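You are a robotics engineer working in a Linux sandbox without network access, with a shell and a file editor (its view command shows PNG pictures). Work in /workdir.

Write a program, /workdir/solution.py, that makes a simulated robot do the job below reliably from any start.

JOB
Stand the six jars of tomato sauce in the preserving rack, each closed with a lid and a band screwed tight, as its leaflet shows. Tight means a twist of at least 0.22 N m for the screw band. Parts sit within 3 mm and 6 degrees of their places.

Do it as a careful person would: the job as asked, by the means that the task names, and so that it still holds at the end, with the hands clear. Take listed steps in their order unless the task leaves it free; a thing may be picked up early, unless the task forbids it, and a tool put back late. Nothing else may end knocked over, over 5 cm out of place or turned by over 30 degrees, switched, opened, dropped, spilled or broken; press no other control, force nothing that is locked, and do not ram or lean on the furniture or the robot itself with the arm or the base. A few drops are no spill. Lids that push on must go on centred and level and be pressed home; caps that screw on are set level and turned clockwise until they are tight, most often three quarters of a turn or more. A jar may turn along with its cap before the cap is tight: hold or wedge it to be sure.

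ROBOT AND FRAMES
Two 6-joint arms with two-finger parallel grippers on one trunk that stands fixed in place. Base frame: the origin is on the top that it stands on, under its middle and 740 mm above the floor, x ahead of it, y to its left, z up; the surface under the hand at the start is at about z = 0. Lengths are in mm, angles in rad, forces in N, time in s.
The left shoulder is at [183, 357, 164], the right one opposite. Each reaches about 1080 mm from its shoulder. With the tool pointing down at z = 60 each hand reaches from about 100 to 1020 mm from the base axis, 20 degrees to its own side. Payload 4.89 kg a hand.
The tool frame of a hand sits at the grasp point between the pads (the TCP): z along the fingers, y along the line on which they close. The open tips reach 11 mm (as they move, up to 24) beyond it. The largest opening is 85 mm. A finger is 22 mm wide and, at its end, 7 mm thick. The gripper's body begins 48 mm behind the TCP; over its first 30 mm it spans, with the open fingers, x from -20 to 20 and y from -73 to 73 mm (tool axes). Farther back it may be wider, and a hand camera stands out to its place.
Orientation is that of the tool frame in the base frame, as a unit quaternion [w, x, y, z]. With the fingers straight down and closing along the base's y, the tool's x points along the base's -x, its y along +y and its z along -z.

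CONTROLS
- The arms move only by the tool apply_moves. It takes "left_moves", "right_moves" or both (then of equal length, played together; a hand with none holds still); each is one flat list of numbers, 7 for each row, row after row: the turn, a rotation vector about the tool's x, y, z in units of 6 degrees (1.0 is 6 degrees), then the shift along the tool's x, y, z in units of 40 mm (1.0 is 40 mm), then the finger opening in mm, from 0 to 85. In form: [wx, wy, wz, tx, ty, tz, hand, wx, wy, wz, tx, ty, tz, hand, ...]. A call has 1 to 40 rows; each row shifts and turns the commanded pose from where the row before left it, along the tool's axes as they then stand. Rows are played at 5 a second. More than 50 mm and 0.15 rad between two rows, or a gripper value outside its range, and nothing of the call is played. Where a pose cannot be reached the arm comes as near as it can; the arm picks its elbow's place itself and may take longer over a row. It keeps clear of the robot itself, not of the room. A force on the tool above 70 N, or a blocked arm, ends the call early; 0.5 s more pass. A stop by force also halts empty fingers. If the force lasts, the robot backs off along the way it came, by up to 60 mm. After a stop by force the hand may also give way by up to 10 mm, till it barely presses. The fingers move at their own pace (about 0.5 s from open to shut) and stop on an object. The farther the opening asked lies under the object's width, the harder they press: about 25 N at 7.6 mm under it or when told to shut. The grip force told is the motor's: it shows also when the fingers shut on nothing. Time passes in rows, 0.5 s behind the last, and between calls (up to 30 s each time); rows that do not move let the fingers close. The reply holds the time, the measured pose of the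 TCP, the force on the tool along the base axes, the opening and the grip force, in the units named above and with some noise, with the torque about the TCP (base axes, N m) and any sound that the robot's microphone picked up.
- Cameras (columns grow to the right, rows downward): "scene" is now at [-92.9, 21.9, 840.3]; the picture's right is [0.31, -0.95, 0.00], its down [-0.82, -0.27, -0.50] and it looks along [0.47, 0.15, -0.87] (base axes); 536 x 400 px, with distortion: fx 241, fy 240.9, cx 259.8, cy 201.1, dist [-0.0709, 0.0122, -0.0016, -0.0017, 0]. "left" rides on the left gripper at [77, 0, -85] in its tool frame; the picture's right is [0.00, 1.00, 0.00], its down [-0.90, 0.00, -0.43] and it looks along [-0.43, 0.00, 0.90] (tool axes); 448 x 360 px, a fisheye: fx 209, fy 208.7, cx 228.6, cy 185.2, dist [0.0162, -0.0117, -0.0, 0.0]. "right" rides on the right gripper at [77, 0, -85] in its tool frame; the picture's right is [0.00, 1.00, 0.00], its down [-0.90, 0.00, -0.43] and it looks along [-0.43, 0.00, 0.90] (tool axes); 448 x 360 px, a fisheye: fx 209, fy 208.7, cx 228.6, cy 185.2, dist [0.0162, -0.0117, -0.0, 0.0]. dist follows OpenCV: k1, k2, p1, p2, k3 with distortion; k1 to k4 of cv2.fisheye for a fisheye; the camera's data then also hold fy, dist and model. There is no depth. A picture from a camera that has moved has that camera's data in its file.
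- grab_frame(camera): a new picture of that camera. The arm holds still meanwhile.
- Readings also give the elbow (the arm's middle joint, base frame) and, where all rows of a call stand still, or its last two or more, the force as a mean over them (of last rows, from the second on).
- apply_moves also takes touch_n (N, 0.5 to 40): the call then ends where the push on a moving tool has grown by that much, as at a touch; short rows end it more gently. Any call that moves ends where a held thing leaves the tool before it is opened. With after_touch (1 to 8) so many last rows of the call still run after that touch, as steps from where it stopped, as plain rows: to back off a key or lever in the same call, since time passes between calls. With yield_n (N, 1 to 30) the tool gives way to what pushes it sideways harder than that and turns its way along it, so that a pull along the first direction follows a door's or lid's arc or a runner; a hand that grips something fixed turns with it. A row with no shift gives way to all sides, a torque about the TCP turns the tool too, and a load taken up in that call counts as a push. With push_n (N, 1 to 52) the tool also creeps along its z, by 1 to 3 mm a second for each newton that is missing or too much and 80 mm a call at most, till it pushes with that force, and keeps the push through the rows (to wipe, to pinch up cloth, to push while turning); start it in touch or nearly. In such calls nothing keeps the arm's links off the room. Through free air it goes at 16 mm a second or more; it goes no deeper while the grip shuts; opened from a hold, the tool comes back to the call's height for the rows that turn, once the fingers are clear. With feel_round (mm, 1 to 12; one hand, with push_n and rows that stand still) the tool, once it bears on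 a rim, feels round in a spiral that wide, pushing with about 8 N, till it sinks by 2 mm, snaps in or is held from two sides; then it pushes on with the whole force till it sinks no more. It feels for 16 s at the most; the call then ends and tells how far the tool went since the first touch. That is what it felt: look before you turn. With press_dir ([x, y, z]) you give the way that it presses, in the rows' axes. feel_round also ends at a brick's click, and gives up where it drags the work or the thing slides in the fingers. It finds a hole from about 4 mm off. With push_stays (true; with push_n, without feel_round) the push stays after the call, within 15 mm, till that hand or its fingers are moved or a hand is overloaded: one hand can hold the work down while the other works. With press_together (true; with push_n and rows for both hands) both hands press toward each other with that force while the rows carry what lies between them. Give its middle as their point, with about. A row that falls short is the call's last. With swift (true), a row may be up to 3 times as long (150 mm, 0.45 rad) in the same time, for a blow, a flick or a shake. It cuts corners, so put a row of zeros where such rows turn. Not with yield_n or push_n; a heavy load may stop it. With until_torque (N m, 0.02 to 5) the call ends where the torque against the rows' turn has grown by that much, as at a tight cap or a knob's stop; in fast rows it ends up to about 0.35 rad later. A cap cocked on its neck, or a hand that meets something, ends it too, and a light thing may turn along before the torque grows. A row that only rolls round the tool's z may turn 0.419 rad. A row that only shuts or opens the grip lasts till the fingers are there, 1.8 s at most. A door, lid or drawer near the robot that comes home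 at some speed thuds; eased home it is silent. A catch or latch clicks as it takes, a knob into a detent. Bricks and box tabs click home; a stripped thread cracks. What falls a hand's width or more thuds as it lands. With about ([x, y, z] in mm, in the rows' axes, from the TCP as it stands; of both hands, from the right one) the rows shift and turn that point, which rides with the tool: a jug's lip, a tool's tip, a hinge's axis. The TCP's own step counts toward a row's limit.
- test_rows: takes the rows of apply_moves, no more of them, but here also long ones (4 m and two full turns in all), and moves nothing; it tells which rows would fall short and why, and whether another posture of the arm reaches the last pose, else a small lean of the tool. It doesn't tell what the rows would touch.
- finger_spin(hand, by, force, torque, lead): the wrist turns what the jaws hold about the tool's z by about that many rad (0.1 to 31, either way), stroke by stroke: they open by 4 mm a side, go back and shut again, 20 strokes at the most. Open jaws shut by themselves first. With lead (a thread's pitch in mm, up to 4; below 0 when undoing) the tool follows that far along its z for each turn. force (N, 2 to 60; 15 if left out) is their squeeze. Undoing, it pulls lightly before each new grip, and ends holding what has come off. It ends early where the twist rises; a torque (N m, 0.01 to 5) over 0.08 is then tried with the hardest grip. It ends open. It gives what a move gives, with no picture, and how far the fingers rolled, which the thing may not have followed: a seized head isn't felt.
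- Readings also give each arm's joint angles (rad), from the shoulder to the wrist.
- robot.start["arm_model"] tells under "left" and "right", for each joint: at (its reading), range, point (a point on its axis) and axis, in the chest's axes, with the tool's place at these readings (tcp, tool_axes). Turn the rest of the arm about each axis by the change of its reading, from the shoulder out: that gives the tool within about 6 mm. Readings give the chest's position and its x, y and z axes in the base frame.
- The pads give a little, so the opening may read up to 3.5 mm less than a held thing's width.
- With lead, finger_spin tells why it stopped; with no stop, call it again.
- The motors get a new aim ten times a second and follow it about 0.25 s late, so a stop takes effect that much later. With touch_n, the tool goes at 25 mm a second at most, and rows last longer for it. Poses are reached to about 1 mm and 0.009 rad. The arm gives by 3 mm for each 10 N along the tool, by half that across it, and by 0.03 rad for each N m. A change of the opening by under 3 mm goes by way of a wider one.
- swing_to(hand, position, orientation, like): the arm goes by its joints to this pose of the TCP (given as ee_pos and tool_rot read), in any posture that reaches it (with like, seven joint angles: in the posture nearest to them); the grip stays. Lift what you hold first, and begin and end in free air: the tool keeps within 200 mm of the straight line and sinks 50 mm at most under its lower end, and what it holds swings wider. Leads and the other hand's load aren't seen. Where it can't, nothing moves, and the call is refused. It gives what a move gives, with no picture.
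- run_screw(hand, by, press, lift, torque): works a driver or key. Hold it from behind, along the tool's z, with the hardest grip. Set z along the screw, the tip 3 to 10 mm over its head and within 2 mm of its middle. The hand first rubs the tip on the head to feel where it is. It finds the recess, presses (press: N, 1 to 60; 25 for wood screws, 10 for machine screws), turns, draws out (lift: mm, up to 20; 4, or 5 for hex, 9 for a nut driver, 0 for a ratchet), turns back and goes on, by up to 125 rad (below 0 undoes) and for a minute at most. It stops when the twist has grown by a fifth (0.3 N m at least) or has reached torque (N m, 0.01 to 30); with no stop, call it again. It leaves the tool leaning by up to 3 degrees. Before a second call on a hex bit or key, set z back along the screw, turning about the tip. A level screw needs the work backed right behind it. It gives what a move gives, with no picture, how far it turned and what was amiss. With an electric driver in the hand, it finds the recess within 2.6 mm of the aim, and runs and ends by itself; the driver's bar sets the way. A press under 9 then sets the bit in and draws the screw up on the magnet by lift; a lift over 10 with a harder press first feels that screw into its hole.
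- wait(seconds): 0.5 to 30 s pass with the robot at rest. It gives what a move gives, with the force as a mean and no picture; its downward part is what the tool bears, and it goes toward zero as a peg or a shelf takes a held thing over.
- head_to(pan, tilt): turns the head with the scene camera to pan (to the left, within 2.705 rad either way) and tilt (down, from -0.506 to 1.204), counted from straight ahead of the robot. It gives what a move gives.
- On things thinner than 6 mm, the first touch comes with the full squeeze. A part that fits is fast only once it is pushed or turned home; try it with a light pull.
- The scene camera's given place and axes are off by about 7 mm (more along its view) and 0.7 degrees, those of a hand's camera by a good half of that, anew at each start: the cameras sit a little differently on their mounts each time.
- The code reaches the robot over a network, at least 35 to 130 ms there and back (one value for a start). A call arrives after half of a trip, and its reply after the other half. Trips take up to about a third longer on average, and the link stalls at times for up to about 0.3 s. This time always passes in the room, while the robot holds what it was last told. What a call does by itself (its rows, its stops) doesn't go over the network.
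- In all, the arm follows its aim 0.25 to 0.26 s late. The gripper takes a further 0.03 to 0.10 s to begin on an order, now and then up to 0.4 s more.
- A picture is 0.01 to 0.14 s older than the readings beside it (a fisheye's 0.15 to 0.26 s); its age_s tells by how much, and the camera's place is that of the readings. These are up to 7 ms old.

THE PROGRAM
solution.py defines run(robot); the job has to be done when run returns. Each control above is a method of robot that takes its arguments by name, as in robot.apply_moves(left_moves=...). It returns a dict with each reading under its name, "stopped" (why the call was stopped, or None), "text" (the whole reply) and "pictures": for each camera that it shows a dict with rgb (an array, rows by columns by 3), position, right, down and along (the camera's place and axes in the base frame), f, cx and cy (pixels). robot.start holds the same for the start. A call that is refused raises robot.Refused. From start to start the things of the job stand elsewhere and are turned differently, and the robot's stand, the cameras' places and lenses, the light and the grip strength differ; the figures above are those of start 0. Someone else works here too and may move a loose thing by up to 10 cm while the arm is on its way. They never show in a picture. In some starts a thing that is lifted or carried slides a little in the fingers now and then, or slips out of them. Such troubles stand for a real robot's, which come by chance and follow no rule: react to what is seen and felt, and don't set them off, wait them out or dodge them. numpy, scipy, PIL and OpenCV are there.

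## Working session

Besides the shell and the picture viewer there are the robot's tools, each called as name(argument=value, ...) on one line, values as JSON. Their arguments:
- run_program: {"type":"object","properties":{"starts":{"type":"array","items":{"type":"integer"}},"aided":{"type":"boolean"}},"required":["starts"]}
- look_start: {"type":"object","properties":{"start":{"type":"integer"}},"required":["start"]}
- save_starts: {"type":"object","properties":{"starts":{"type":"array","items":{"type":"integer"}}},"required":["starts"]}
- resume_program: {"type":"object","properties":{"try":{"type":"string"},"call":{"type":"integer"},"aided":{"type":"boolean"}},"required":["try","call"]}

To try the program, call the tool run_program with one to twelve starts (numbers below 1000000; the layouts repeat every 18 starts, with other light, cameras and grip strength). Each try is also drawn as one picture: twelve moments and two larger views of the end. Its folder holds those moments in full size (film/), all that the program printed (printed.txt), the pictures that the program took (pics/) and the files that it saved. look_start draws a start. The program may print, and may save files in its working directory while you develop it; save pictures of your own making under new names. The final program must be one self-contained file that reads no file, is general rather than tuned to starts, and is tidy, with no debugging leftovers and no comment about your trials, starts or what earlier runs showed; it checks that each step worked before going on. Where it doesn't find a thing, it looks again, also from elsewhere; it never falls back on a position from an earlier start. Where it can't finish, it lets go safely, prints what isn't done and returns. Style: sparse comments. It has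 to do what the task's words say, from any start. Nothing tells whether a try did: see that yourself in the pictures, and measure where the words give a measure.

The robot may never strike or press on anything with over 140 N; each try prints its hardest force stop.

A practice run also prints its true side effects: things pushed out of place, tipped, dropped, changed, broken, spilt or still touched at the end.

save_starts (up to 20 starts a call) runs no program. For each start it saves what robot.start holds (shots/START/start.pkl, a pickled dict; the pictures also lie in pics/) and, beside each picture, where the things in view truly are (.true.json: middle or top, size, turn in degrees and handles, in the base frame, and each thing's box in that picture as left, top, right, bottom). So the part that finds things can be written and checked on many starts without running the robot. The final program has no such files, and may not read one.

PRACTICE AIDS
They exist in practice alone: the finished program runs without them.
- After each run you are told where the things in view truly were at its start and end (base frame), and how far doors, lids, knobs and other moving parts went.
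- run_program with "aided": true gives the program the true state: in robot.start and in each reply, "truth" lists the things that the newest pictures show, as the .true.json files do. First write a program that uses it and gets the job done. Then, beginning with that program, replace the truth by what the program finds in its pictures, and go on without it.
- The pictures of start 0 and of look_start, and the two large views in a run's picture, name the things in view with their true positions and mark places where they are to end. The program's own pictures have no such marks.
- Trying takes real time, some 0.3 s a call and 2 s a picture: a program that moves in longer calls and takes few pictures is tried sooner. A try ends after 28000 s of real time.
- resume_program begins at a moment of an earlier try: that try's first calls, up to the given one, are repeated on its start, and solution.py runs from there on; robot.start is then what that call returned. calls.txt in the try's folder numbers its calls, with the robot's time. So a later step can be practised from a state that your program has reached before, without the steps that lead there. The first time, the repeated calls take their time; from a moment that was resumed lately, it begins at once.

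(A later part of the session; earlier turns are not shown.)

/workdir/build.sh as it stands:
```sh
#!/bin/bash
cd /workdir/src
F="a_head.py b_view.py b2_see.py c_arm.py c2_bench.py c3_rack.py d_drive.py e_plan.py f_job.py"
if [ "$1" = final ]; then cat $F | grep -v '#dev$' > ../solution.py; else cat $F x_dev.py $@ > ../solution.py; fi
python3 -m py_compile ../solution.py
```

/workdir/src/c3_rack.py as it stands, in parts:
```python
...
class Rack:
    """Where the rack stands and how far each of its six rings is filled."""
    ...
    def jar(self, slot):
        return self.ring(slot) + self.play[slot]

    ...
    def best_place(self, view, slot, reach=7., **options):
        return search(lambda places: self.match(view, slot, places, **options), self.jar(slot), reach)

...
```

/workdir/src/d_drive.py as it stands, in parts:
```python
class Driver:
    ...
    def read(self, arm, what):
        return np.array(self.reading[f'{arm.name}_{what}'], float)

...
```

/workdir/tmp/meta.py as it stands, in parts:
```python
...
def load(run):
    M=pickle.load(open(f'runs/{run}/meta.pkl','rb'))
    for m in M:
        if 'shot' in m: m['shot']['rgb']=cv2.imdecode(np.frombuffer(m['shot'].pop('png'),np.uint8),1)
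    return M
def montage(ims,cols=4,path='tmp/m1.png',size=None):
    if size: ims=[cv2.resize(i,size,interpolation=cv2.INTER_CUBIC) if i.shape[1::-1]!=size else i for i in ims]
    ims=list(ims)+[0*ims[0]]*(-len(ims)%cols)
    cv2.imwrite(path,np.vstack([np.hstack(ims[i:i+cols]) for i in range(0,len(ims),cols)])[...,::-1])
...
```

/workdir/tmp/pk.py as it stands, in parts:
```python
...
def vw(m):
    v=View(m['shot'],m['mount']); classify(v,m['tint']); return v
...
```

```bash
cd /workdir && cat src/b_view.py src/b2_see.py src/c2_bench.py src/c3_rack.py src/x_dev.py src/x_base.py src/x_exp.py
```

```text
# ---------------------------------------------------------------- pictures

class View:
    """A picture with its camera; mount is the camera's turn and shift from where it is said to be."""

    def __init__(self, shot, mount):
        self.rgb, self.mount = shot['rgb'], mount
        self.position = np.array(shot['position'], float)
        self.axes = np.array([shot['right'], shot['down'], shot['along']], float).T
        self.focal = np.array([shot['f'], shot.get('fy', shot['f'])])
        self.centre = np.array([shot['cx'], shot['cy']])
        self.dist, self.fisheye = np.array(shot['dist'], float), shot['model'] == 'fisheye'

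    def place(self):
        return self.position + self.axes @ self.mount[3:], self.axes @ cv2.Rodrigues(self.mount[:3])[0]

    def project(self, points):
        position, axes = self.place()
        x, y, z = np.moveaxis((points - position) @ axes, -1, 0)
        k, off = self.dist, np.hypot(x, y) + 1e-9
        angle = np.arctan2(off, z)
        if self.fisheye:
            t = angle ** 2
            scale = angle * (1 + t * (k[0] + t * (k[1] + t * (k[2] + t * k[3])))) / off
            u, v = x * scale, y * scale
        else:
            x, y = x / z, y / z
            t = x * x + y * y
            scale = 1 + t * (k[0] + t * (k[1] + t * k[4]))
            u = x * scale + 2 * k[2] * x * y + k[3] * (t + 2 * x * x)
            v = y * scale + 2 * k[3] * x * y + k[2] * (t + 2 * y * y)
        return np.where((angle < 1.3)[..., None], np.stack([u, v], -1) * self.focal + self.centre, -99.)

    def shows(self, pixels):
        inside = ((pixels > 3) & (pixels < np.array(self.rgb.shape[1::-1]) - 4)).all(-1)
        return inside & (apart(pixels, self.centre) < 1.06 * self.focal[0])

    def on_level(self, pixels, z):
        flat = ((np.asarray(pixels, float) - self.centre) / self.focal).reshape(-1, 1, 2)
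        flat = (cv2.fisheye if self.fisheye else cv2).undistortPoints(flat, np.eye(3), self.dist).reshape(-1, 2)
        position, axes = self.place()
        rays = np.column_stack([flat, np.ones(len(flat))]) @ axes.T
        return position + rays * ((z - position[2]) / np.minimum(rays[:, 2:], -1e-3))


def sample(image, pixels):
    """The image's values at these pixels, zero outside it."""
    flat = pixels.reshape(-1, pixels.shape[-2], 2).astype(np.float32)
    return cv2.remap(image, flat, None, cv2.INTER_LINEAR).reshape(pixels.shape[:-1] + image.shape[2:])


def chroma(rgb):
    logs = np.log(rgb + 2)
    return logs[..., 1] - logs[..., 0], logs[..., 2] - logs[..., 1]


def level_grid(xs, ys, z=0.):
    return np.stack(np.broadcast_arrays(xs[:, None], ys[None], z), -1)


def wood_tint(views):
    """The commonest warm colour on the bench, against which all colours of that camera are judged."""
    bench = level_grid(np.arange(0., 520, 8), np.arange(-500., 900, 8))
    seen = np.vstack([sample(cv2.blur(view.rgb.astype(np.float32), (3, 3)), view.project(bench)).reshape(-1, 3)
                      for view in views])
    tints = np.column_stack(chroma(seen[seen[:, 0] > 45]))
    counts, reds, blues = np.histogram2d(*tints.T, 30, [(-.7, -.1), (-.8, -.22)])
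    row, column = np.unravel_index(ndimage.gaussian_filter(counts, 1.5).argmax(), counts.shape)
    tint = np.array([reds[row], blues[column]])
    for _ in range(4):
        tint = tints[np.linalg.norm(tints - tint, axis=1) < .12].mean(0)
    return tint


def classify(view, tint):
    """Gives the view a map, from 0 to 1, for each material."""
    rgb = cv2.GaussianBlur(view.rgb.astype(np.float32), (0, 0), .6)
    a, b = chroma(rgb)
    a, b = a - np.float32(tint[0]), b - np.float32(tint[1])
    grey = (.6 * a + .8 * b) / .4
    wood = (np.abs(grey + .06) < .46) & (np.abs(b - 1.6 * a) < .15) & (rgb[..., 0] > 25)
    view.light = np.log(rgb[..., 1] + 6)
    lit = np.clip((rgb[..., 0] - 12) / 12, 0, 1)
    groove = cv2.morphologyEx(view.light, cv2.MORPH_BLACKHAT, cv2.getStructuringElement(cv2.MORPH_ELLIPSE, (13, 13)))
    view.maps = {'wood': wood.astype(np.float32), 'grey': np.clip(grey, 0, 1), 'red': np.clip(-a / .7, 0, 1) * lit,
                 'brass': np.clip(np.minimum(1.6 * a - b, -1.3 * b) / .4, 0, 1) * lit,
                 'groove': np.tanh(groove / .4), 'light': view.light, 'sauce': np.clip(-a, -.3, .35),
                 'any': np.dstack([view.light, 1.5 * a, 1.5 * b])}


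def shown(view, colour, points):
    return sample(view.maps[colour], view.project(points))


def circle(radius, z, count=72):
    return np.column_stack([radius * unit(np.arange(count) * 2 * np.pi / count), np.full(count, float(z))])


@dataclass(frozen=True)
class Kind:
    name: str
    colour: str
    shape: tuple
    radius: float
    height: float

    def points(self):
        return np.vstack([circle(radius, z) for radius, z in self.shape])

    def middle(self):
        return np.mean([z for _, z in self.shape]) * UP


JAR = Kind('jar', 'red', ((24, 3), (24, 50), (18.5, 59)), 26, 70)
LID = Kind('lid', 'grey', ((21.5, 9), (21.5, 15)), 21.5, 15)
BAND = Kind('band', 'brass', ((26, 0), (26, 21)), 26, 21)
RACK = Kind('rack', 'grey', ((101, 0), (101, 4)), 101, 20)


def outline(view, points, count=64):
    """Points evenly spread round the outline of a convex body, and the outline's normals in the picture."""
    pixels = view.project(points)
    hull = cv2.convexHull(pixels.astype(np.float32), returnPoints=False).ravel()
    hull = np.r_[hull, hull[0]]
    along = np.r_[0, np.cumsum(np.linalg.norm(np.diff(pixels[hull], axis=0), axis=1))]
    marks = np.linspace(0, along[-1], count, endpoint=False)
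    rim = np.column_stack([np.interp(marks, along, column) for column in points[hull].T])
    pixels = view.project(rim)
    tangent = np.roll(pixels, -1, 0) - np.roll(pixels, 1, 0)
    return rim, tangent[:, ::-1] * [1, -1] / (np.linalg.norm(tangent, axis=1, keepdims=True) + 1e-9)


def find_edges(image, pixels, normals, reach):
    """How far along each normal the image falls most steeply, and by how much."""
    steps = np.arange(-reach - 1.5, reach + 1.51, .5)
    profile = sample(image, pixels[:, None] + steps[:, None] * normals[:, None])
    fall = profile[:, :-4] - profile[:, 4:]
    best = (fall * (1 - .35 * (steps[2:-2] / reach) ** 2))[:, 1:-1].argmax(1) + 1
    before, peak, after = (fall[np.arange(len(fall)), best + k] for k in (-1, 0, 1))
    return steps[best + 2] + np.clip(.25 * (after - before) / (2 * peak - before - after + 1e-4), -.5, .5), peak


@dataclass
class Sighting:
    kind: Kind
    view: View
    at: np.ndarray
    support: float
    pixel: np.ndarray

    def again(self):
        """The place by the camera's latest calibration."""
        return self.view.on_level(self.pixel, self.kind.middle()[2])[0] - self.kind.middle()


def fit(view, kind, at, doubt=8., free=np.eye(3)[:2]):
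    """Shifts the outline of a thing, along the free directions, till it lies on the edges of its colour."""
    at, points = np.array(at, float), kind.points()
    scale = view.focal[0] / np.linalg.norm(at + points[-1] - view.position)
    swell = 0.
    for reach in np.maximum(np.array([1, .6, .3, 0, 0]) * doubt * scale, 2).round():
        rim, normals = outline(view, at + points)
        pixels = view.project(rim)
        offset, strength = find_edges(view.maps[kind.colour], pixels, normals, reach)
        usable = (strength > .22) & view.shows(pixels)
        if usable.sum() < 12:
            return None
        slopes = np.column_stack([((view.project(rim + way) - pixels) * normals).sum(1) for way in free]
                                 + [np.ones(len(rim))])
        step = np.r_[np.zeros(len(free)), swell]
        damping = np.diag([.01] * len(free) + [3.])
        for tolerance in (reach, reach / 2, .8, .5):
            weight = usable * np.minimum(strength * 2, 1) / (1 + ((offset - slopes @ step) / tolerance) ** 2) ** 2
            normal = slopes.T @ (weight[:, None] * slopes) + damping
            step = np.linalg.solve(normal, slopes.T @ (weight * offset))
        at, swell = at + step[:-1] @ free, step[-1]
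    good = usable & (np.abs(offset - slopes @ step) < .8) & (abs(swell) < 1 + .5 * scale)
    return Sighting(kind, view, at, good.mean(), view.project(at + kind.middle()))


def search(score, at, reach):
    """The place near this one that scores best, and by how much it beats the places round about."""
    scores = []
    for steps in (np.arange(-reach, reach + .1, .7), np.linspace(-.8, .8, 9)):
        places = at + level_grid(steps, steps).reshape(-1, 3)
        scores.append(score(places))
        at = places[scores[-1].argmax()]
    return at, scores[1].max() - np.median(scores[0])


def outline_match(view, kind, places):
    """How clearly the colour of this kind of thing ends along its outline at each of these places."""
    rim, normals = outline(view, places.mean(0) + kind.points(), 48)
    pixels = view.project(places[:, None] + rim - places.mean(0))
    inner, outer = (sample(view.maps[kind.colour], pixels + way * normals) for way in (-1.3, 1.3))
    return (np.tanh((inner - outer) / .25) * view.shows(pixels)).mean(-1)


def stands_on_bench(seen):
    view, kind = seen.view, seen.kind
    rim, normals = outline(view, seen.at + kind.points())
    pixels = view.project(rim)
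    scale = view.focal[0] / np.linalg.norm(seen.at - view.position)
    if seen.support < .5 or sample(view.maps['wood'], pixels + (2 + 6 * scale) * normals).mean() < .5:
        return False
    if kind is not LID:
        return True
    middle, ring = (sample(view.light, view.project(seen.at + circle(r, LID.height, 12))) for r in (2, 12))
    bench = sample(view.light, pixels + (2 + 6 * scale) * normals)
    return np.percentile(ring, 25) - middle.min() < .1 and np.median(ring) > np.median(bench) + .15


def detect(view, kind):
    """All things of this kind that the view shows standing on the bench."""
    mask = (view.maps[kind.colour] > .55).astype(np.uint8)
    if kind.colour == 'grey':
        mask = cv2.morphologyEx(mask, cv2.MORPH_OPEN, np.ones((5, 5), np.uint8))
    _, _, stats, centres = cv2.connectedComponentsWithStats(mask)
    found = []
    for area, at in zip(stats[1:, cv2.CC_STAT_AREA], view.on_level(centres, kind.middle()[2])[1:]):
        size = np.pi * (kind.radius * view.focal[0] / np.linalg.norm(at - view.position)) ** 2
        if -100 < at[0] < 900 and area > 20 and .25 * size < area < 2.6 * size:
            seen = fit(view, kind, [at[0], at[1], 0], .45 * kind.radius)
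            if seen and stands_on_bench(seen) and all(apart(seen.at, other.at) > 30 for other in found):
                found.append(seen)
    return found


def gather(sightings, least=2):
    """Groups the sightings of one thing; the most often seen things come first."""
    groups = []
    while sightings:
        near = [[other for other in sightings if other.kind is seen.kind and apart(seen.at, other.at) < 18]
                for seen in sightings]
        group = max(near, key=len)
        if len(group) < least:
            break
        groups.append(group)
        sightings = [seen for seen in sightings if apart(seen.at, group[0].at) > 36]
    return groups


def calibrate(groups, mounts):
    """Adjusts the cameras' mounts till their views agree on where the things are, and returns those places."""
    by_view = {}
    for index, group in enumerate(groups):
        for seen in group:
            by_view.setdefault(seen.view, []).append([index, seen.kind.middle()[2], *seen.pixel, seen.support ** 2])
    by_view = {view: np.array(rows) for view, rows in by_view.items()}
    expected = np.tile([.006] * 3 + [3.] * 3, len(mounts))

    def misfit(values):
        for mount, value in zip(mounts, values[:len(expected)].reshape(-1, 6)):
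            mount[:] = value
        places = values[len(expected):].reshape(-1, 2)
        errors = [(view.project(np.column_stack([places[rows[:, 0].astype(int)], rows[:, 1]])) - rows[:, 2:4])
                  * rows[:, 4:] for view, rows in by_view.items()]
        return np.r_[np.vstack(errors).ravel(), .15 * values[:len(expected)] / expected]

    guess = np.r_[np.ravel(mounts), np.ravel([np.median([seen.at[:2] for seen in group], 0) for group in groups])]
    best = optimize.least_squares(misfit, guess, loss='soft_l1', f_scale=.2, max_nfev=30,
                                  x_scale=np.r_[expected, np.ones(2 * len(groups))]).x
    misfit(best)
    return best[len(expected):].reshape(-1, 2)



def square(mm):
    return np.ones((int(mm / Room.CELL),) * 2, np.uint8)


def bare_bench(view):
    """Which cells of the bench the view shows to be plain wood."""
    plain = cv2.erode(view.maps['wood'] * (view.maps['groove'] < .7), np.ones((3, 3)))
    bare = sample(plain, view.project(level_grid(Room.X, Room.Y))) > .5
    return ndimage.binary_opening(bare, square(30))


def blank_out(view, balls):
    for ball in balls:
        rim = view.project(ball[:3] + circle(1.15 * ball[3], 0, 12) @ view.axes.T)
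        if (rim != -99).all():
            cv2.fillConvexPoly(view.maps['wood'], rim.astype(np.int32), 0)


def find_walls(bare, least=20):
    """Where the bench ends to the left and at the back; it takes so many cells in a line to count as bench."""
    across, along = bare[Room.X > 150].sum(0) >= least, bare.sum(1) >= 20
    if not (across.any() and along.any()):
        raise Trouble('the bench is not to be seen')
    return Room.Y[across].max() + Room.CELL, Room.X[along].max() + Room.CELL


def guess_heights(bare, known):
    """Small unknown things are taken to be low, large ones to rise toward the back as a leaning board does."""
    cells = level_grid(Room.X, Room.Y)
    covered = ~bare & (apart(cells[..., None, :], known) > known[:, 2]).all(-1)
    large = ndimage.binary_opening(ndimage.binary_closing(covered & (cells[..., 0] > 200), square(30)), square(110))
    behind = np.cumsum(np.maximum.accumulate(large, 0), 0) * Room.CELL
    return np.maximum(covered * 35., np.minimum(1.7 * behind, 280))


def edge_match(view, colour, places, radius, z, sign, width):
    """How clearly the colour changes across a level circle at each of these places; sign 1 if it falls outward."""
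    outward = circle(1, 0, 48)
    rim = places[:, None] + np.reshape(radius, (-1, 1)) * outward + z * UP
    step = outward * width * np.linalg.norm(rim.mean((0, 1)) - view.position) / view.focal[0]
    inner, outer = view.project(rim - step), view.project(rim + step)
    change = sample(view.maps[colour], inner) - sample(view.maps[colour], outer)
    change = np.linalg.norm(change, axis=-1) if change.ndim == 3 else change * sign
    return (np.tanh(change / .25) * view.shows(outer)).mean(-1)


class Rack:
    """Where the rack stands and how far each of its six rings is filled."""
    PITCH_CIRCLE = 68.5

    def __init__(self):
        self.at, self.turn = None, 0.
        self.filled = [0] * 6
        self.play = np.zeros((6, 3))

    def ring(self, slot, turn=0.):
        return self.at + np.r_[self.PITCH_CIRCLE * unit(self.turn + turn + slot * np.pi / 3), 0]

    def jar(self, slot):
        return self.ring(slot) + self.play[slot]

    def fill(self, slot, at):
        self.filled[slot] += 1
        self.play[slot] = at - self.ring(slot)

    def posts(self, without=None):
        posts = [[*self.at[:2], 101, 20], [*self.at[:2], 12, 103]]
        for slot, count in enumerate(self.filled):
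            if count and slot != without:
                at = self.jar(slot)[:2]
                posts += [[*at, 26, 54], [*at, *((22, 74), (22, 83), (26, 85))[count - 1]]]
        return posts

    def match(self, view, slot, places, width=.8, band_top=85.):
        """How well the view agrees with what is uppermost in this ring being at these places."""
        if self.filled[slot] == 0:
            outer_wall = ((view.position - places.mean(0)) @ circle(1, 0, 48).T) > 29
            radius, sign = np.where(outer_wall, 30.2, 27.5), np.where(outer_wall, -1, 1)
            return (edge_match(view, 'light', places, radius, 4, sign, width)
                    + edge_match(view, 'light', places, radius, 20, -sign, width)) / 2
        if self.filled[slot] == 1:
            return edge_match(view, 'sauce', places, 23.8, 55, 1, width)
        if self.filled[slot] == 2:
            return edge_match(view, 'any', places, 21.5, 82, 0, width)
        return (edge_match(view, 'brass', places, 16.4, band_top - .5, -1, width)
                + edge_match(view, 'any', places, 26, band_top - 1, 0, width)) / 2

    def best_place(self, view, slot, reach=7., **options):
        return search(lambda places: self.match(view, slot, places, **options), self.jar(slot), reach)

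    def locate(self, view):
        """Finds the rack again in a view from above."""
        steps = np.arange(-132., 133, 6)
        places = self.at + level_grid(steps, steps).reshape(-1, 3)
        plate, around = (shown(view, 'wood', places[:, None] + np.vstack([circle(r, 4, 30) for r in radii])).mean(1)
                         for radii in ((60, 80, 94), (109, 124)))
        seen = fit(view, RACK, places[(around - plate).argmax()])
        if seen is None or seen.support < .2 or (around - plate).max() < .3:
            return False
        before, self.at = self.at, seen.at
        turns = np.radians(np.arange(-30, 30, .5))
        score = sum(self.match(view, slot, np.array([self.ring(slot, turn) for turn in turns]), 1.2) for slot in range(6))
        score = ndimage.gaussian_filter1d(score, 2, mode='wrap')
        self.turn += turns[score.argmax()]
        self.play[:] = 0
        found = [self.best_place(view, slot, 4.2) for slot in range(6)]
        note('locate', apart(before, self.at), seen.support, score.max() - np.median(score), [f[1] for f in found])  #dev
        shifts = np.array([at - self.ring(slot) for slot, (at, _) in enumerate(found)])
        self.at = self.at + np.median(shifts, 0)
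        return np.median([sure for _, sure in found]) > .08

    def measure(self, view, slot, **options):
        """Where exactly the next part is to go in this ring; None if the rack is not where it was."""
        plate = self.at + np.vstack([circle(r, 4) for r in (50, 70, 90)])
        at, sure = self.best_place(view, slot, **options)
        note('measure', shown(view, 'wood', plate).mean(), sure, at - self.jar(slot))  #dev
        if shown(view, 'wood', plate).mean() > .15 or sure < SURE or apart(at, self.jar(slot)) > 6.5:
            return None
        self.at = self.at + at - self.jar(slot)
        return at


# dev harness
import pickle, time, traceback
DEV = dict(meta=[], truth=None, robot=None, clock=0, log=open('log.txt', 'w'), t0=time.time())
np.set_printoptions(precision=2, suppress=True, linewidth=200)
def fmt(a):
    if isinstance(a, (float, np.floating)): return '%.3g' % a if abs(a) < 100 else '%.1f' % a
    if isinstance(a, (tuple, list)): return '(' + ' '.join(map(fmt, a)) + ')'
    if isinstance(a, np.ndarray) and a.ndim == 0: return fmt(float(a))
    if isinstance(a, np.ndarray) and a.ndim == 1: return '[' + ' '.join('%.2f' % v for v in a) + ']'
    return str(a)
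def note(*a):
    print('%.0f c%d p%d' % (DEV['clock'], DEV.get('calls', 0), len(DEV['meta']) - 1), *map(fmt, a), file=DEV['log'], flush=True)
    if DEV['meta']: DEV['meta'][-1].setdefault('notes', []).append(a[0])
def truth_error(kind, at, seat=False):
    T = DEV['truth']
    if not T: return None
    if seat and kind is JAR:
        t = [t for t in T if 'rack' in t['name']]
        if not t: return None
        c = np.array(t[0]['centre'][:2]) + 68.5 * unit(np.radians(t[0]['yaw']) + np.arange(6) * np.pi / 3)
    else:
        name = {JAR: 'sauce', LID: 'lid', BAND: 'band'}[STEPS[STEPS.index(kind) - 1] if seat else kind]
        c = np.array([t['centre'][:2] for t in T if name in t['name']] + [[9999, 9999]], float)
    d = at[:2] - c[apart(c, at).argmin()]
    return d if np.hypot(*d) < 20 else None
def note_held(job, arm, view=None):
    view = view or job.look(arm)
    p, R = job.driver.measured(arm); foot = p + R @ arm.foot
    ways = np.array([[*-unit(arm.pose[3]), 0], R[:, 1]])
    s = fit(view, arm.held.kind, foot, 4, ways)
    DEV['meta'][-1].update(held=(arm.held.kind.name, foot, arm.foot))
    note('held', s and (ways @ (s.at - foot), s.support))
def note_after(job, arm, slot, kind):
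    view = job.look(arm); at = job.rack.jar(slot)
    s = fit(view, kind, at + GRIPS[kind].seat * UP, 4)
    DEV['meta'][-1].update(after=(kind.name, slot))
    note('after', kind.name, s and (s.at[:2] - at[:2], s.support), truth_error(kind, at))
class Spy:
    def __init__(self, robot): self.robot = robot; self.start = robot.start; self.Refused = robot.Refused
    def __getattr__(self, name):
        def call(**k):
            r = getattr(self.robot, name)(**k)
            DEV['clock'] = r.get('clock', DEV['clock']); DEV['calls'] = DEV.get('calls', 0) + 1
            if name == 'apply_moves' and r['stopped'] and 'as much as was asked' not in r['stopped']: note('STOPPED', r['stopped'])
            if name == 'apply_moves' and any('sound' in key or 'hear' in key for key in r): note('SOUND', *[v for key, v in r.items() if 'sound' in key or 'hear' in key])
            if name == 'grab_frame':
                c = k['camera']; p = dict(r['pictures'][c]); p['png'] = cv2.imencode('.png', p.pop('rgb'))[1].tobytes()
                DEV['truth'] = r.get('truth'); job = DEV['job']; rack = job.rack
                DEV['meta'].append(dict(tag='', cam=c, shot=p, truth=r.get('truth'), mount=job.mounts[c].copy(), tint=job.tints.get(c), clock=DEV['clock'],
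                    rack=(None if rack.at is None else rack.at.copy(), rack.turn, list(rack.filled), rack.play.copy()),
                    parts=[(q.kind.name, q.at.copy()) for q in job.planner.parts],
                    reading={k: v for k, v in job.driver.reading.items() if k not in ('pictures', 'truth', 'text', 'arm_model')}))
            return r
        return call
_init, _run = Job.__init__, run
def init(self, robot):
    _init(self, robot); DEV['job'] = self
Job.__init__ = init
MOST_TRIES = 4
def run(robot):
    try: _run(Spy(robot))
    except Exception: print(traceback.format_exc()[-900:])
    finally:
        note('end', 'real', time.time() - DEV['t0'], 'cpu', time.process_time()); pickle.dump(DEV['meta'], open('meta.pkl', 'wb'))

def make_job(robot, walls=(840, 790)):
    spy = Spy(robot); spy.start = dict(robot.start)
    spy.start.setdefault('arm_model', {'left': {'point': [[60, 420, 0]]}, 'right': {'point': [[60, -420, 0]]}})
    job = Job(spy); job.room.left_wall, job.room.back_wall = walls
    job.room.set_heights(np.where(level_grid(Room.X, Room.Y)[..., 0] > 420, 240., 110.))
    for arm in job.driver.arms: arm.opening = float(np.clip(job.driver.read(arm, 'opening'), 0, 85))
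    return job
def run(robot):
    try: experiment(robot)
    except Exception: print(traceback.format_exc()[-900:])
    finally: pickle.dump(DEV['meta'], open('meta.pkl', 'wb'))
def experiment(robot):
    job = make_job(robot); L, R = job.driver.arms; d = job.driver
    def pose(b, r, z): return np.array([*(L.base[:2] + r * unit(b) + SIDESTEP * unit(b - np.pi / 2)), z, b, 0])
    def show(tag):
        T = job.robot.grab_frame(camera='right')['truth']
        near = lambda n, p: min([t for t in T if n in t['name']], key=lambda t: apart(t['centre'], p))
        note(tag, d.read(L, 'joint angles')[:2], *[(t['centre'], t.get('tilt')) for t in (near('lid', [183, 283]), near('lid', [127, 243]), near('rack', [0, 0]))])
    d.follow(L, [pose(.4, 430, 340)]); 
    print(job.reach(R, np.array([300, 60, 230, 2.1, -.3])))
    for r, z in ((700, 300), (600, 300), (300, 500), (250, 680), (450, 340)):
        d.follow(L, [pose(b, *((430, 340) if r == 700 else last)) for b in (.3, .0)]); d.follow(L, [pose(0, r, z)]); last = r, z
        for b in np.arange(.12, .86, .08):
            s = d.play(L, line(L.pose, pose(b, r, z), 12)[1:]); show('r%d b%.2f %s' % (r, b, s and 'STOP'))
            if s: break
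```

```bash
cd /workdir && cat lg.sh && ./lg.sh 024_start42 " (lowered|started|band seen|band top|seat|measure|touch|felt|TROUBLE|took|ran) " | tail -40; ls runs/024_start42 runs/024_start42/pics | head -30
```

```text
#!/bin/bash
grep -E '^[0-9]+ c' runs/$1/log.txt | grep -vE "${2:- (settle|touch|felt|took|after|ring|below) }" | sed -E 's/stopped in row [0-9]+ \((left|right) hand\): //; s/; the commanded.*measured one//; s/ 0\.00\]/]/g; s/Place\(at=array\(//; s/,  *0\. *\]\),//; s/the force on the tool changed.*tool got/T/' | cut -c1-150
864 c653 p74 twist 52 0.3 [0.25 0.13 0.23] [-3.80 0.40 52.30] [321.50 -97.40 107.60] 31.2
866 c654 p74 twist 52 0.3 [0.33 0.20 0.30] [-3.30 3.90 52.20] [322.20 -96.60 107.70] 31.2
868 c655 p74 twist 52 0.3 [0.19 0.06 0.26] [-1.50 5.30 54.70] [321.60 -95.40 107.60] 31.3
870 c657 p74 STOPPED the held thing left the tool
871 c658 p74 transfer left 0 4.51 [250.38 383.77 33.47 2.62 -0.25] [320., 160. slot=None)
879 c662 p75 pick band [246.74 385.87] [0.00 -0.90] 0.77 [-0.26 -0.03]
884 c667 p76 last band [0.40 -0.70] 0.808 [0.14 -0.73]
886 c669 p76 settle [-0.48 0.13 -0.57] [0.22 -0.17 -0.57] [0.22 -0.17 -0.57]
903 c677 p76 transfer left 0 5.52 [319.84 160.00 34.00 -0.52] [ 441.01, -105.73 slot=5)
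906 c681 p77 pick band [319.84 160.00 -0.00] [-0.20 -0.20] 0.794 [-0.36 -0.20]
910 c686 p78 last band [0.20 1.20] 0.819 [-0.16 1.00]
913 c688 p78 settle [-0.04 0.80] [-0.24 -0.30 0.10] [-0.24 -0.30 0.10]
929 c701 p79 settle [-0.52 -1.88 -0.20] [0.28 0.72 -0.10] [-0.62 -0.18 0.70] [0.18 -0.08 -0.50]
947 c713 p80 settle [0.07 0.40 -2.20] [0.07 0.80] [0.07 0.80] [0.27 -0.40 -0.30]
966 c724 p81 settle [-1.13 0.80 -2.90] [0.67 -1.00 0.30] [0.47 -0.10 0.40] [-0.53 -0.00 0.30]
969 c726 p81 twist 18 0 [0.05 0.05 0.02] [-4.30 2.30 18.50] [440.70 -103.80 108.50] 28.4
970 c727 p81 twist 35 0 [0.11 0.20 0.02] [-3.70 5.20 35.00] [440.90 -103.90 108.10] 29.7
972 c728 p81 twist 52 0 [0.07 0.27 0.05] [-4.90 4.80 52.20] [440.90 -103.90 107.80] 30.8
974 c729 p81 twist 52 0.3 [0.08 0.31 0.24] [-4.30 3.40 51.10] [440.80 -103.60 107.70] 30.8
975 c730 p81 twist 52 0.3 [0.16 0.27 0.38] [-3.90 3.90 53.90] [440.00 -102.90 107.80] 31.3
977 c731 p81 twist 52 0.3 [0.15 0.24 0.32] [-6.00 2.40 52.50] [439.10 -102.60 107.70] 31.3
979 c733 p81 STOPPED the held thing left the tool
981 c734 p81 transfer left 0 5.03 [251.88 -345.71 32.31 0.26 0.45] [ 310., -210. slot=None)
986 c738 p82 pick band [244.74 -347.62] [0.00 -0.90] 0.79 None
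991 c743 p83 last band [0.00 0.50] 0.866 None
995 c747 p83 settle [1.62 -0.29 -0.31] [-0.68 -0.19 -0.21] [0.62 0.11 0.49] [-0.48 0.31 0.19]
1009 c755 p83 transfer left 0 7.82 [311.06 -210.70 34.00 0.52] [389.23,   4.85 slot=1)
1014 c759 p84 pick band [311.06 -210.70] [-0.90 0.30] 0.822 None
1018 c764 p85 last band [0.20 0.70] 0.822 None
1023 c768 p85 settle [0.34 -1.40 -0.30] [0.44 0.30] [-0.66 0.20 -0.10] [0.44 0.30 0.40]
1039 c781 p86 settle [-0.38 -1.34 -0.20] [-0.68 -0.44 -0.10] [0.52 0.36 -0.20] [-0.38 -0.44 0.80]
1100 c824 p95 locate 3.8 0.516 3.43 (0.202 0.38 0.241 0.196 0.245 0.179)
1100 c824 p95 survey 8 540.0 790.0 [381.92 -63.82] 26.5 (0 0 0) [-0.00 0.01 -0.00 -1.14 -1.84 -5.68] [-0.01 0.00 0.00 1.18 -3.36 -2.88]
1160 c868 p105 locate 2.05 0.531 2.43 (0.146 0.439 0.113 0.167 0.188 0.147)
1160 c868 p105 survey 9 540.0 790.0 [383.56 -63.44] 26 (0 0 0) [-0.00 0.01 -0.00 -1.14 -1.84 -5.68] [-0.01 0.00 0.00 1.18 -3.36 -2.88]
1219 c912 p115 locate 2.06 0.516 3.47 (0.216 0.377 0.238 0.2 0.235 0.174)
1219 c912 p115 survey 9 540.0 790.0 [381.56 -63.44] 26.5 (0 0 0) [-0.00 0.01 -0.00 -1.14 -1.84 -5.68] [-0.01 0.00 0.00 1.18 -3.36 -2.88]
1278 c956 p125 locate 2.14 0.531 2.55 (0.0775 0.411 0.101 0.201 0.242 0.175)
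1278 c956 p125 survey 9 540.0 790.0 [383.00 -63.44] 26.5 (0 0 0) [-0.00 0.01 -0.00 -1.14 -1.84 -5.68] [-0.01 0.00 0.00 1.18 -3.36 -2.88]
1296 c965 p126 end real 2096.5 cpu 38.1
runs/024_start42:
calls.txt
film
film.png
log.txt
meta.pkl
pics
printed.txt
solution.py

runs/024_start42/pics:
000_left.json
000_left.png
000_right.json
000_right.png
000_scene.json
000_scene.png
007_left.json
007_left.png
012_left.json
012_left.png
017_left.json
017_left.png
022_left.json
022_left.png
027_right.json
027_right.png
031_right.json
031_right.png
036_right.json
```

```bash
cd /workdir && grep -E '^[0-9]+ c' runs/024_start42/log.txt | awk '$1>=1005 && $1<=1125' | cut -c1-220 | head -50; cat tmp/meta.py; cat runs/024_start42/printed.txt | tail -20
```

```text
1005 c753 p83 touch stopped in row 13 (left hand): the force on the tool changed by as much as was asked; the commanded pose now lies on the row's line, as far along as the tool got [314.60 -216.90 32.80] [1.10 -0.70 -0.
1009 c755 p83 transfer left 0 7.82 [311.06 -210.70 34.00 0.52 0.00] Place(at=array([389.23,   4.85,   0.  ]), slot=1)
1014 c759 p84 pick band [311.06 -210.70 0.00] [-0.90 0.30 0.00] 0.822 None
1018 c764 p85 last band [0.20 0.70 0.00] 0.822 None
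1023 c768 p85 settle [0.34 -1.40 -0.30] [0.44 0.30 0.00] [-0.66 0.20 -0.10] [0.44 0.30 0.40]
1025 c770 p85 took 50.4 33.7 [0.30 -0.80 -0.60] [0.40 -0.00 34.90]
1032 c775 p86 measure 0.0143 0.588 [-3.70 2.80 0.00]
1032 c775 p86 seat 1 [389.23 4.85 103.00 0.18 0.00] [401.91 71.66 131.00 0.18 0.00] ([-2.84 1.91 0.00] [-0.61 0.77])
1039 c781 p86 settle [-0.38 -1.34 -0.20] [-0.68 -0.44 -0.10] [0.52 0.36 -0.20] [-0.38 -0.44 0.80]
1040 c782 p86 touch stopped in row 6 (left hand): the force on the tool changed by as much as was asked; the commanded pose now lies on the row's line, as far along as the tool got [386.90 7.10 109.10] [-0.30 0.20 0.30]
1040 c782 p86 lowered 5.2 [0.12 0.26 5.20]
1044 c783 p86 started [387.30 6.80 108.20 -2.22 -0.00] 94.3 [0.90 -0.40 5.90] [-0.15 -0.02 -0.01]
1053 c789 p87 measure 0.0381 0.196 [2.40 0.90 0.00]
1053 c789 p87 band seen 1 False
1053 c789 p87 TROUBLE a band is not where it was put
1100 c824 p95 locate 3.8 0.516 3.43 (0.202 0.38 0.241 0.196 0.245 0.179)
1100 c824 p95 survey 8 540.0 790.0 [381.92 -63.82 0.00] 26.5 (0 0 0) [-0.00 0.01 -0.00 -1.14 -1.84 -5.68] [-0.01 0.00 0.00 1.18 -3.36 -2.88]
1110 c830 p96 measure 0.0752 0.207 [3.50 4.40 0.00]
1110 c830 p96 band seen 1 False
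1110 c830 p96 TROUBLE a band is not where it was put
import pickle,cv2,numpy as np,sys
def load(run):
    M=pickle.load(open(f'runs/{run}/meta.pkl','rb'))
    for m in M:
        if 'shot' in m: m['shot']['rgb']=cv2.imdecode(np.frombuffer(m['shot'].pop('png'),np.uint8),1)
    return M
def montage(ims,cols=4,path='tmp/m1.png',size=None):
    if size: ims=[cv2.resize(i,size,interpolation=cv2.INTER_CUBIC) if i.shape[1::-1]!=size else i for i in ims]
    ims=list(ims)+[0*ims[0]]*(-len(ims)%cols)
    cv2.imwrite(path,np.vstack([np.hstack(ims[i:i+cols]) for i in range(0,len(ims),cols)])[...,::-1])
def label(im,t): return cv2.putText(np.ascontiguousarray(im).copy(),str(t),(4,14),0,.5,(255,255,0),1)
if __name__=='__main__':
    M=load(sys.argv[1]); sel=eval(sys.argv[2]) if len(sys.argv)>2 else range(len(M))
    montage([label(M[i]['shot']['rgb'],f"{i} {M[i]['cam']} {M[i]['tag']}") for i in sel],size=(448,360))
a jar is no longer between the fingers; looking again
a band is not where it was put; looking again
a band is not where it was put; looking again
a band is not where it was put; looking again
a band is not where it was put; looking again
a band is not where it was put; looking again
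Giving up: no further step succeeds
Not done: 1 bands not tight
```

```bash
cd /workdir && cat > tmp/v1.py <<'E'
import sys; sys.path.insert(0,'tmp')
from meta import *
M=load('024_start42')
ims=[cv2.resize(M[i]['shot']['rgb'][60:330,80:380],(600,540),interpolation=cv2.INTER_CUBIC) for i in (85,86,87,96)]
montage(ims,2)
for i in (86,87,96):
    print(i,[(t['name'],t['centre'],t.get('tilt')) for t in M[i]['truth'] if 'band' in t['name'] or 'lid' in t['name']])
E
python3 tmp/v1.py; grep -E '^[0-9]+ c' runs/024_start42/log.txt | grep -E ' (lowered|started|band top|ran) ' | cut -c1-150 | tail -32
```

```text
86 [('jar lid', [326.0, -27.0, 75.0], 0), ('jar lid', [443.0, -35.0, 75.0], 0), ('jar lid', [378.0, -133.0, 75.0], 0), ('jar lid', [387.0, 6.0, 76.0], 0), ('jar lid', [440.0, -101.0, 75.0], 0), ('jar lid', [322.0, -93.0, 75.0], 0), ('screw band', [440.0, -101.0, 74.0], 0), ('screw band', [326.0, -28.0, 74.0], 0), ('screw band', [443.0, -35.0, 74.0], 0)]
87 [('jar lid', [326.0, -27.0, 75.0], 0), ('jar lid', [443.0, -35.0, 75.0], 0), ('jar lid', [378.0, -133.0, 75.0], 0), ('jar lid', [387.0, 5.0, 76.0], 0), ('jar lid', [440.0, -101.0, 75.0], 0), ('jar lid', [322.0, -93.0, 75.0], 0), ('screw band', [440.0, -101.0, 74.0], 0), ('screw band', [326.0, -28.0, 74.0], 0), ('screw band', [443.0, -35.0, 74.0], 0)]
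96 [('jar lid', [326.0, -27.0, 75.0], 0), ('jar lid', [443.0, -35.0, 75.0], 0), ('jar lid', [378.0, -133.0, 75.0], 0), ('jar lid', [387.0, 5.0, 76.0], 0), ('jar lid', [440.0, -101.0, 75.0], 0), ('jar lid', [322.0, -93.0, 75.0], 0), ('screw band', [440.0, -101.0, 74.0], 0), ('screw band', [326.0, -28.0, 74.0], 0), ('screw band', [443.0, -35.0, 74.0], 0)]
377 c299 p42 lowered 0.0987 [-0.55 -0.09 0.10]
411 c327 p45 lowered -0.1 [0.43 -0.48 -0.10]
460 c361 p48 lowered 0.4 [1.00 0.37 0.40]
497 c391 p51 lowered 0.1 [0.09 -0.82 0.10]
534 c421 p54 lowered -0.378 [0.84 -0.73 -0.38]
573 c453 p57 lowered -0.0976 [0.29 -0.45 -0.10]
577 c454 p57 started [323.80 -26.20 102.20 0.14 -0.01] 88.8 [4.00 -1.10 6.20] [-0.05 -0.10 0.04]
590 c465 p58 band top 88.7 5.8 [0.26 -0.22]
595 c466 p58 ran 6.21 [326.10 -26.30 109.00] [1.60 0.50 7.70] [0.04 0.03 0.04]
609 c476 p59 band top 85.6 5.8 [0.36 -0.12]
655 c512 p62 lowered 4.8 [0.27 0.10 4.80]
658 c513 p62 started [378.90 -131.60 102.10 -2.45 -0.00] 89.1 [-1.30 -1.20 4.50] [0.00 0.05 0.04]
672 c523 p63 band top 89.4 5.8 [0.80 0.18]
677 c524 p63 ran 7.31 [380.00 -131.10 109.10] [-1.30 -0.10 6.20] [-0.05 0.04 0.04]
689 c532 p64 band top 85.6 5.8 [0.20 -0.02]
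735 c568 p67 lowered -0.199 [0.71 -0.70 -0.20]
739 c569 p67 started [445.00 -34.20 101.90 -1.95 0.00] 88.6 [-2.60 -0.40 1.30] [0.06 0.18 0.00]
752 c579 p68 band top 88.7 5.8 [0.44 0.66]
757 c580 p68 ran 6.21 [446.10 -33.30 108.70] [-2.90 -2.80 7.50] [-0.09 0.07 0.02]
770 c589 p69 band top 85.2 5.8 [0.54 -0.14]
818 c625 p72 lowered 0.101 [-0.51 0.62 0.10]
821 c626 p72 started [321.60 -93.80 101.30 -3.79 0.01] 89 [0.50 -1.60 3.40] [0.01 -0.01 -0.03]
837 c637 p73 band top 89 5.8 [0.04 -0.19]
842 c638 p73 ran 6.68 [321.80 -95.20 109.00] [0.10 1.60 7.30] [0.04 -0.02 0.02]
854 c647 p74 band top 85.7 5.8 [0.54 -0.39]
931 c702 p79 lowered -0.1 [0.38 -0.28 -0.10]
934 c703 p79 started [440.50 -100.90 101.60 -1.69 -0.01] 88.6 [-1.60 -1.60 6.10] [0.02 0.02 0.03]
949 c714 p80 band top 89 5.8 [0.17 -0.30]
954 c715 p80 ran 6.68 [441.10 -102.20 108.50] [0.50 0.20 7.30] [0.00 -0.01 0.00]
967 c725 p81 band top 85.3 5.8 [-0.63 0.40]
1040 c782 p86 lowered 5.2 [0.12 0.26 5.20]
1044 c783 p86 started [387.30 6.80 108.20 -2.22 -0.00] 94.3 [0.90 -0.40 5.90] [-0.15 -0.02 -0.01]
```

View /workdir/tmp/m1.png

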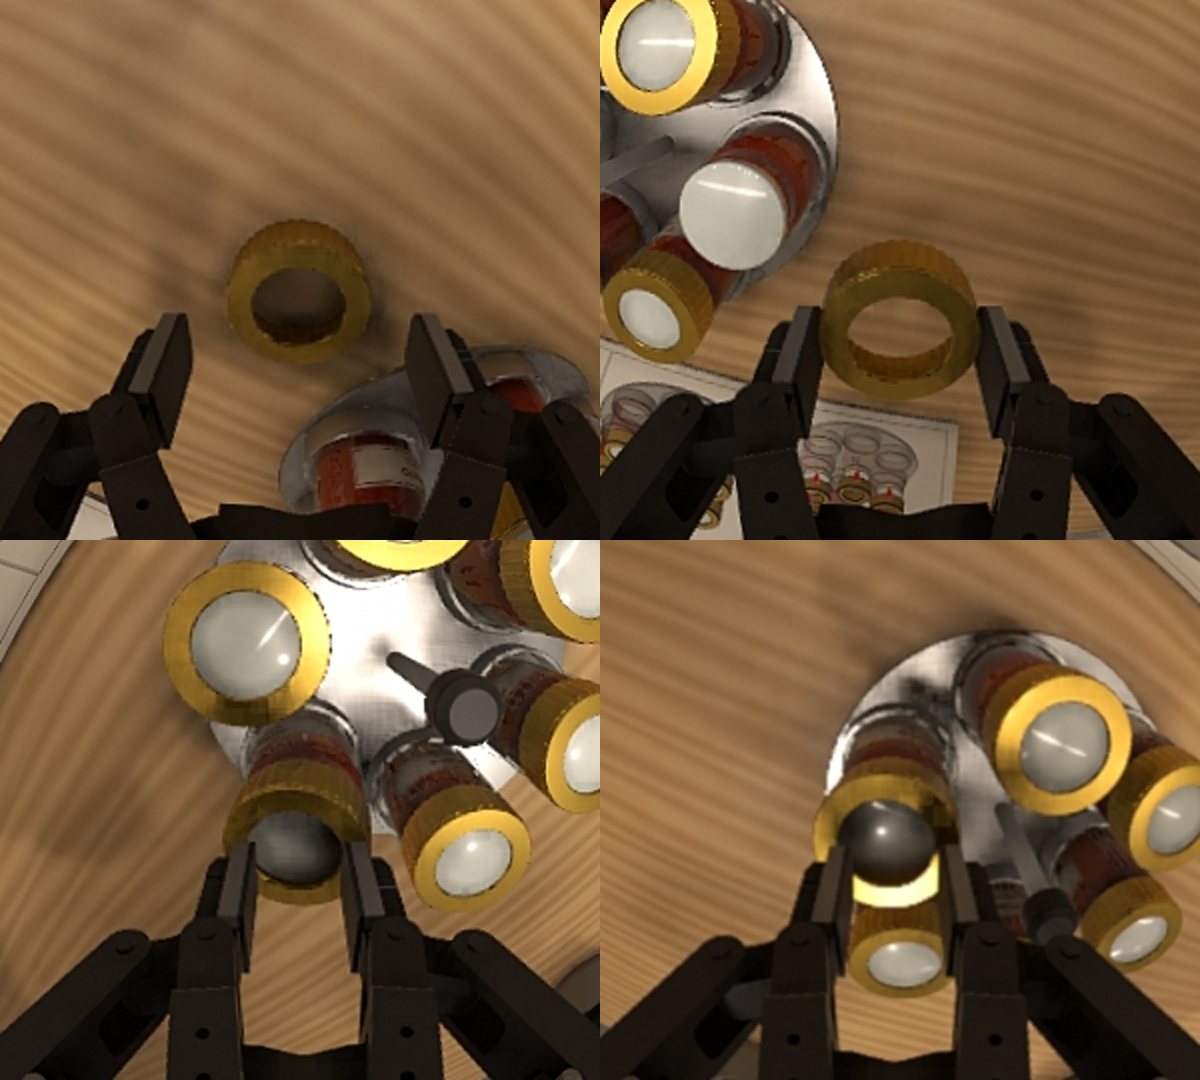

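```bash
cd /workdir && ./build.sh && cat tmp/pk.py tmp/t8.py | head -40; cat > tmp/v2.py <<'E'
exec(open('tmp/pk.py').read())
import sys; sys.path.insert(0,'tmp')
from meta import *
def rk(m):
    r=Rack(); r.at,r.turn,r.filled,r.play=[x.copy() if hasattr(x,'copy') else x for x in m['rack']]; return r
M=load('024_start42')
for i,slot in ((87,1),(96,1),(106,1),(116,1),(80,5),(81,5),(63,4)):
    m=M[i]; v=vw(m); r=rk(m)
    out=[]
    for top in (85,87,89,91,93,95,97,99,101,104):
        at,s=r.best_place(v,slot,band_top=top); out.append('%d:%.2f(%.1f %.1f)'%(top,s,*(at-r.jar(slot))[:2]))
    print(i,*out)
ims=[cv2.resize(M[i]['shot']['rgb'][150:270,170:290],(480,480),interpolation=cv2.INTER_CUBIC) for i in (87,96,106,116,80,81)]
montage(ims,3)
E
python3 tmp/v2.py
```

```text
import sys,os; sys.path.insert(0,'tmp'); from meta import *
src=open('solution.py').read(); os.chdir('tmp'); exec(src); os.chdir('..')
note=lambda *a:None
def vw(m):
    v=View(m['shot'],m['mount']); classify(v,m['tint']); return v
if __name__=='__main__':
    ims=[]
    for a in sys.argv[1:]:
        r,i,x,y=a.split(','); m=load(r if '_' in r else '020_start'+r)[int(i)]; v=vw(m); at=np.array([float(x),float(y),0])
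        c=v.project(at+JAR.middle()).astype(int); 
        im=np.pad(v.rgb,((80,80),(80,80),(0,0)))[c[1]:c[1]+160,c[0]:c[0]+160]; red=np.pad(v.maps['red'],80)[c[1]:c[1]+160,c[0]:c[0]+160]
        im=cv2.resize(im,(320,320)); red=cv2.resize(np.dstack([red*255]*3).astype(np.uint8),(320,320))
        for p in (v.project(outline(v,at+JAR.points())[0])-c+80)*2: cv2.circle(red,tuple(p.astype(int)),1,(0,255,0))
        ims+=[label(im,a),red]
    montage(ims,4)
import sys; sys.path.insert(0,'tmp'); from pk import *
def rk(m):
    r=Rack(); r.at,r.turn,r.filled,r.play=m['rack'][0].copy(),m['rack'][1],m['rack'][2],m['rack'][3].copy(); return r
if __name__=='__main__':
    M=load('020_start30'); ims=[]
    for i in (30,31,32,34):
        m=M[i]; v=vw(m); r=rk(m); im=cv2.resize(v.rgb,None,fx=1.25,fy=1.25)
        t=[t for t in m['truth'] if 'rack' in t['name']][0]; print(i,r.at,np.degrees(r.turn),t['centre'],t['yaw'])
        for s in range(6):
            a,u=r.best_place(v,s); print('  ',s,r.filled[s],(a-r.jar(s)).round(1),round(u,2))
        for p in v.project(r.jar(3)+circle(29,20,24))*1.25: cv2.circle(im,tuple(p.astype(int)),1,(0,255,0))
        ims.append(label(im,i))
    montage(ims,2)Traceback (most recent call last):
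  File "/workdir/tmp/v2.py", line 1, in <module>
    exec(open('tmp/pk.py').read())
    ~~~~^^^^^^^^^^^^^^^^^^^^^^^^^^
  File "<string>", line 15, in <module>
  File "/workdir/tmp/meta.py", line 9, in montage
    ims=list(ims)+[0*ims[0]]*(-len(ims)%cols)
                     ~~~^^^
IndexError: list index out of range
```

View /workdir/tmp/m1.png

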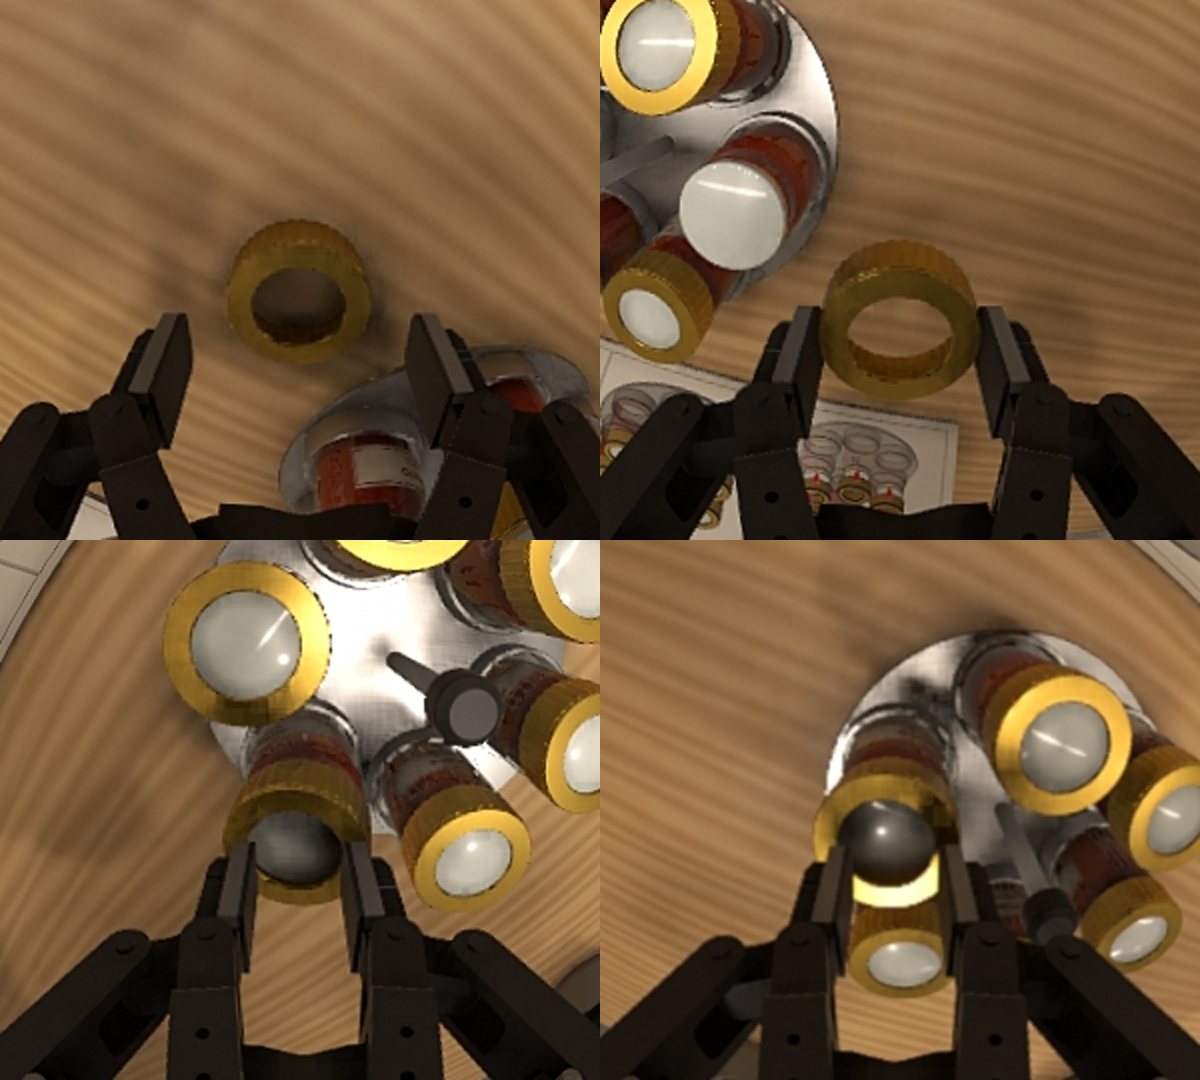

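```bash
cd /workdir && cat > tmp/v2.py <<'E'
import sys; sys.path.insert(0,'tmp')
from t8 import *
M=load('024_start42')
for i,slot in ((87,1),(96,1),(106,1),(116,1),(80,5),(81,5),(63,4)):
    m=M[i]; v=vw(m); r=rk(m)
    out=[]
    for top in (85,89,93,95,97,99,101,104):
        at,s=r.best_place(v,slot,band_top=top); out.append('%d:%.2f(%.1f %.1f)'%(top,s,*(at-r.jar(slot))[:2]))
    print(i,*out)
ims=[cv2.resize(M[i]['shot']['rgb'][150:270,170:290],(360,360),interpolation=cv2.INTER_CUBIC) for i in (87,96,106,116,80,81)]
montage(ims,3)
E
python3 tmp/v2.py
```

```text
87 85:0.28(-1.4 4.8) 89:0.26(0.7 2.8) 93:0.22(1.9 1.2) 95:0.20(3.4 0.7) 97:0.23(3.1 -6.5) 99:0.23(3.8 -7.8) 101:0.17(6.7 -1.8) 104:0.15(7.8 -3.0)
96 85:0.41(-0.7 1.9) 89:0.37(1.2 2.6) 93:0.23(2.8 3.8) 95:0.23(-7.2 -2.6) 97:0.23(-5.4 -2.1) 99:0.23(-4.0 -0.9) 101:0.20(-2.5 0.1) 104:0.18(0.0 1.4)
106 85:0.40(-2.6 1.6) 89:0.33(-0.4 2.6) 93:0.18(1.4 4.0) 95:0.15(1.0 2.8) 97:0.20(1.4 3.0) 99:0.23(2.5 3.5) 101:0.24(3.7 4.4) 104:0.23(5.3 5.2)
116 85:0.40(-0.3 1.4) 89:0.39(1.4 2.3) 93:0.25(3.3 3.5) 95:0.22(-6.8 -3.3) 97:0.21(3.5 2.8) 99:0.23(-3.3 -1.4) 101:0.22(-1.9 -0.7) 104:0.18(0.3 0.8)
80 85:0.44(-0.7 1.4) 89:0.46(0.5 -0.7) 93:0.33(1.9 -2.8) 95:0.23(4.2 -4.2) 97:0.21(5.2 -5.4) 99:0.20(6.8 -6.3) 101:0.17(2.8 -7.2) 104:0.14(4.5 -7.2)
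81 85:0.49(0.0 -2.3) 89:0.48(1.7 -4.2) 93:0.27(4.6 -6.5) 95:0.24(6.0 -7.2) 97:0.18(3.3 -7.4) 99:0.17(4.3 -7.6) 101:0.12(4.2 -7.8) 104:0.10(-6.8 -6.5)
63 85:0.42(-1.9 0.0) 89:0.39(0.9 0.5) 93:0.22(1.9 0.4) 95:0.22(2.8 0.9) 97:0.23(4.0 0.9) 99:0.20(5.1 1.2) 101:0.18(5.6 0.9) 104:0.16(7.4 1.6)
```

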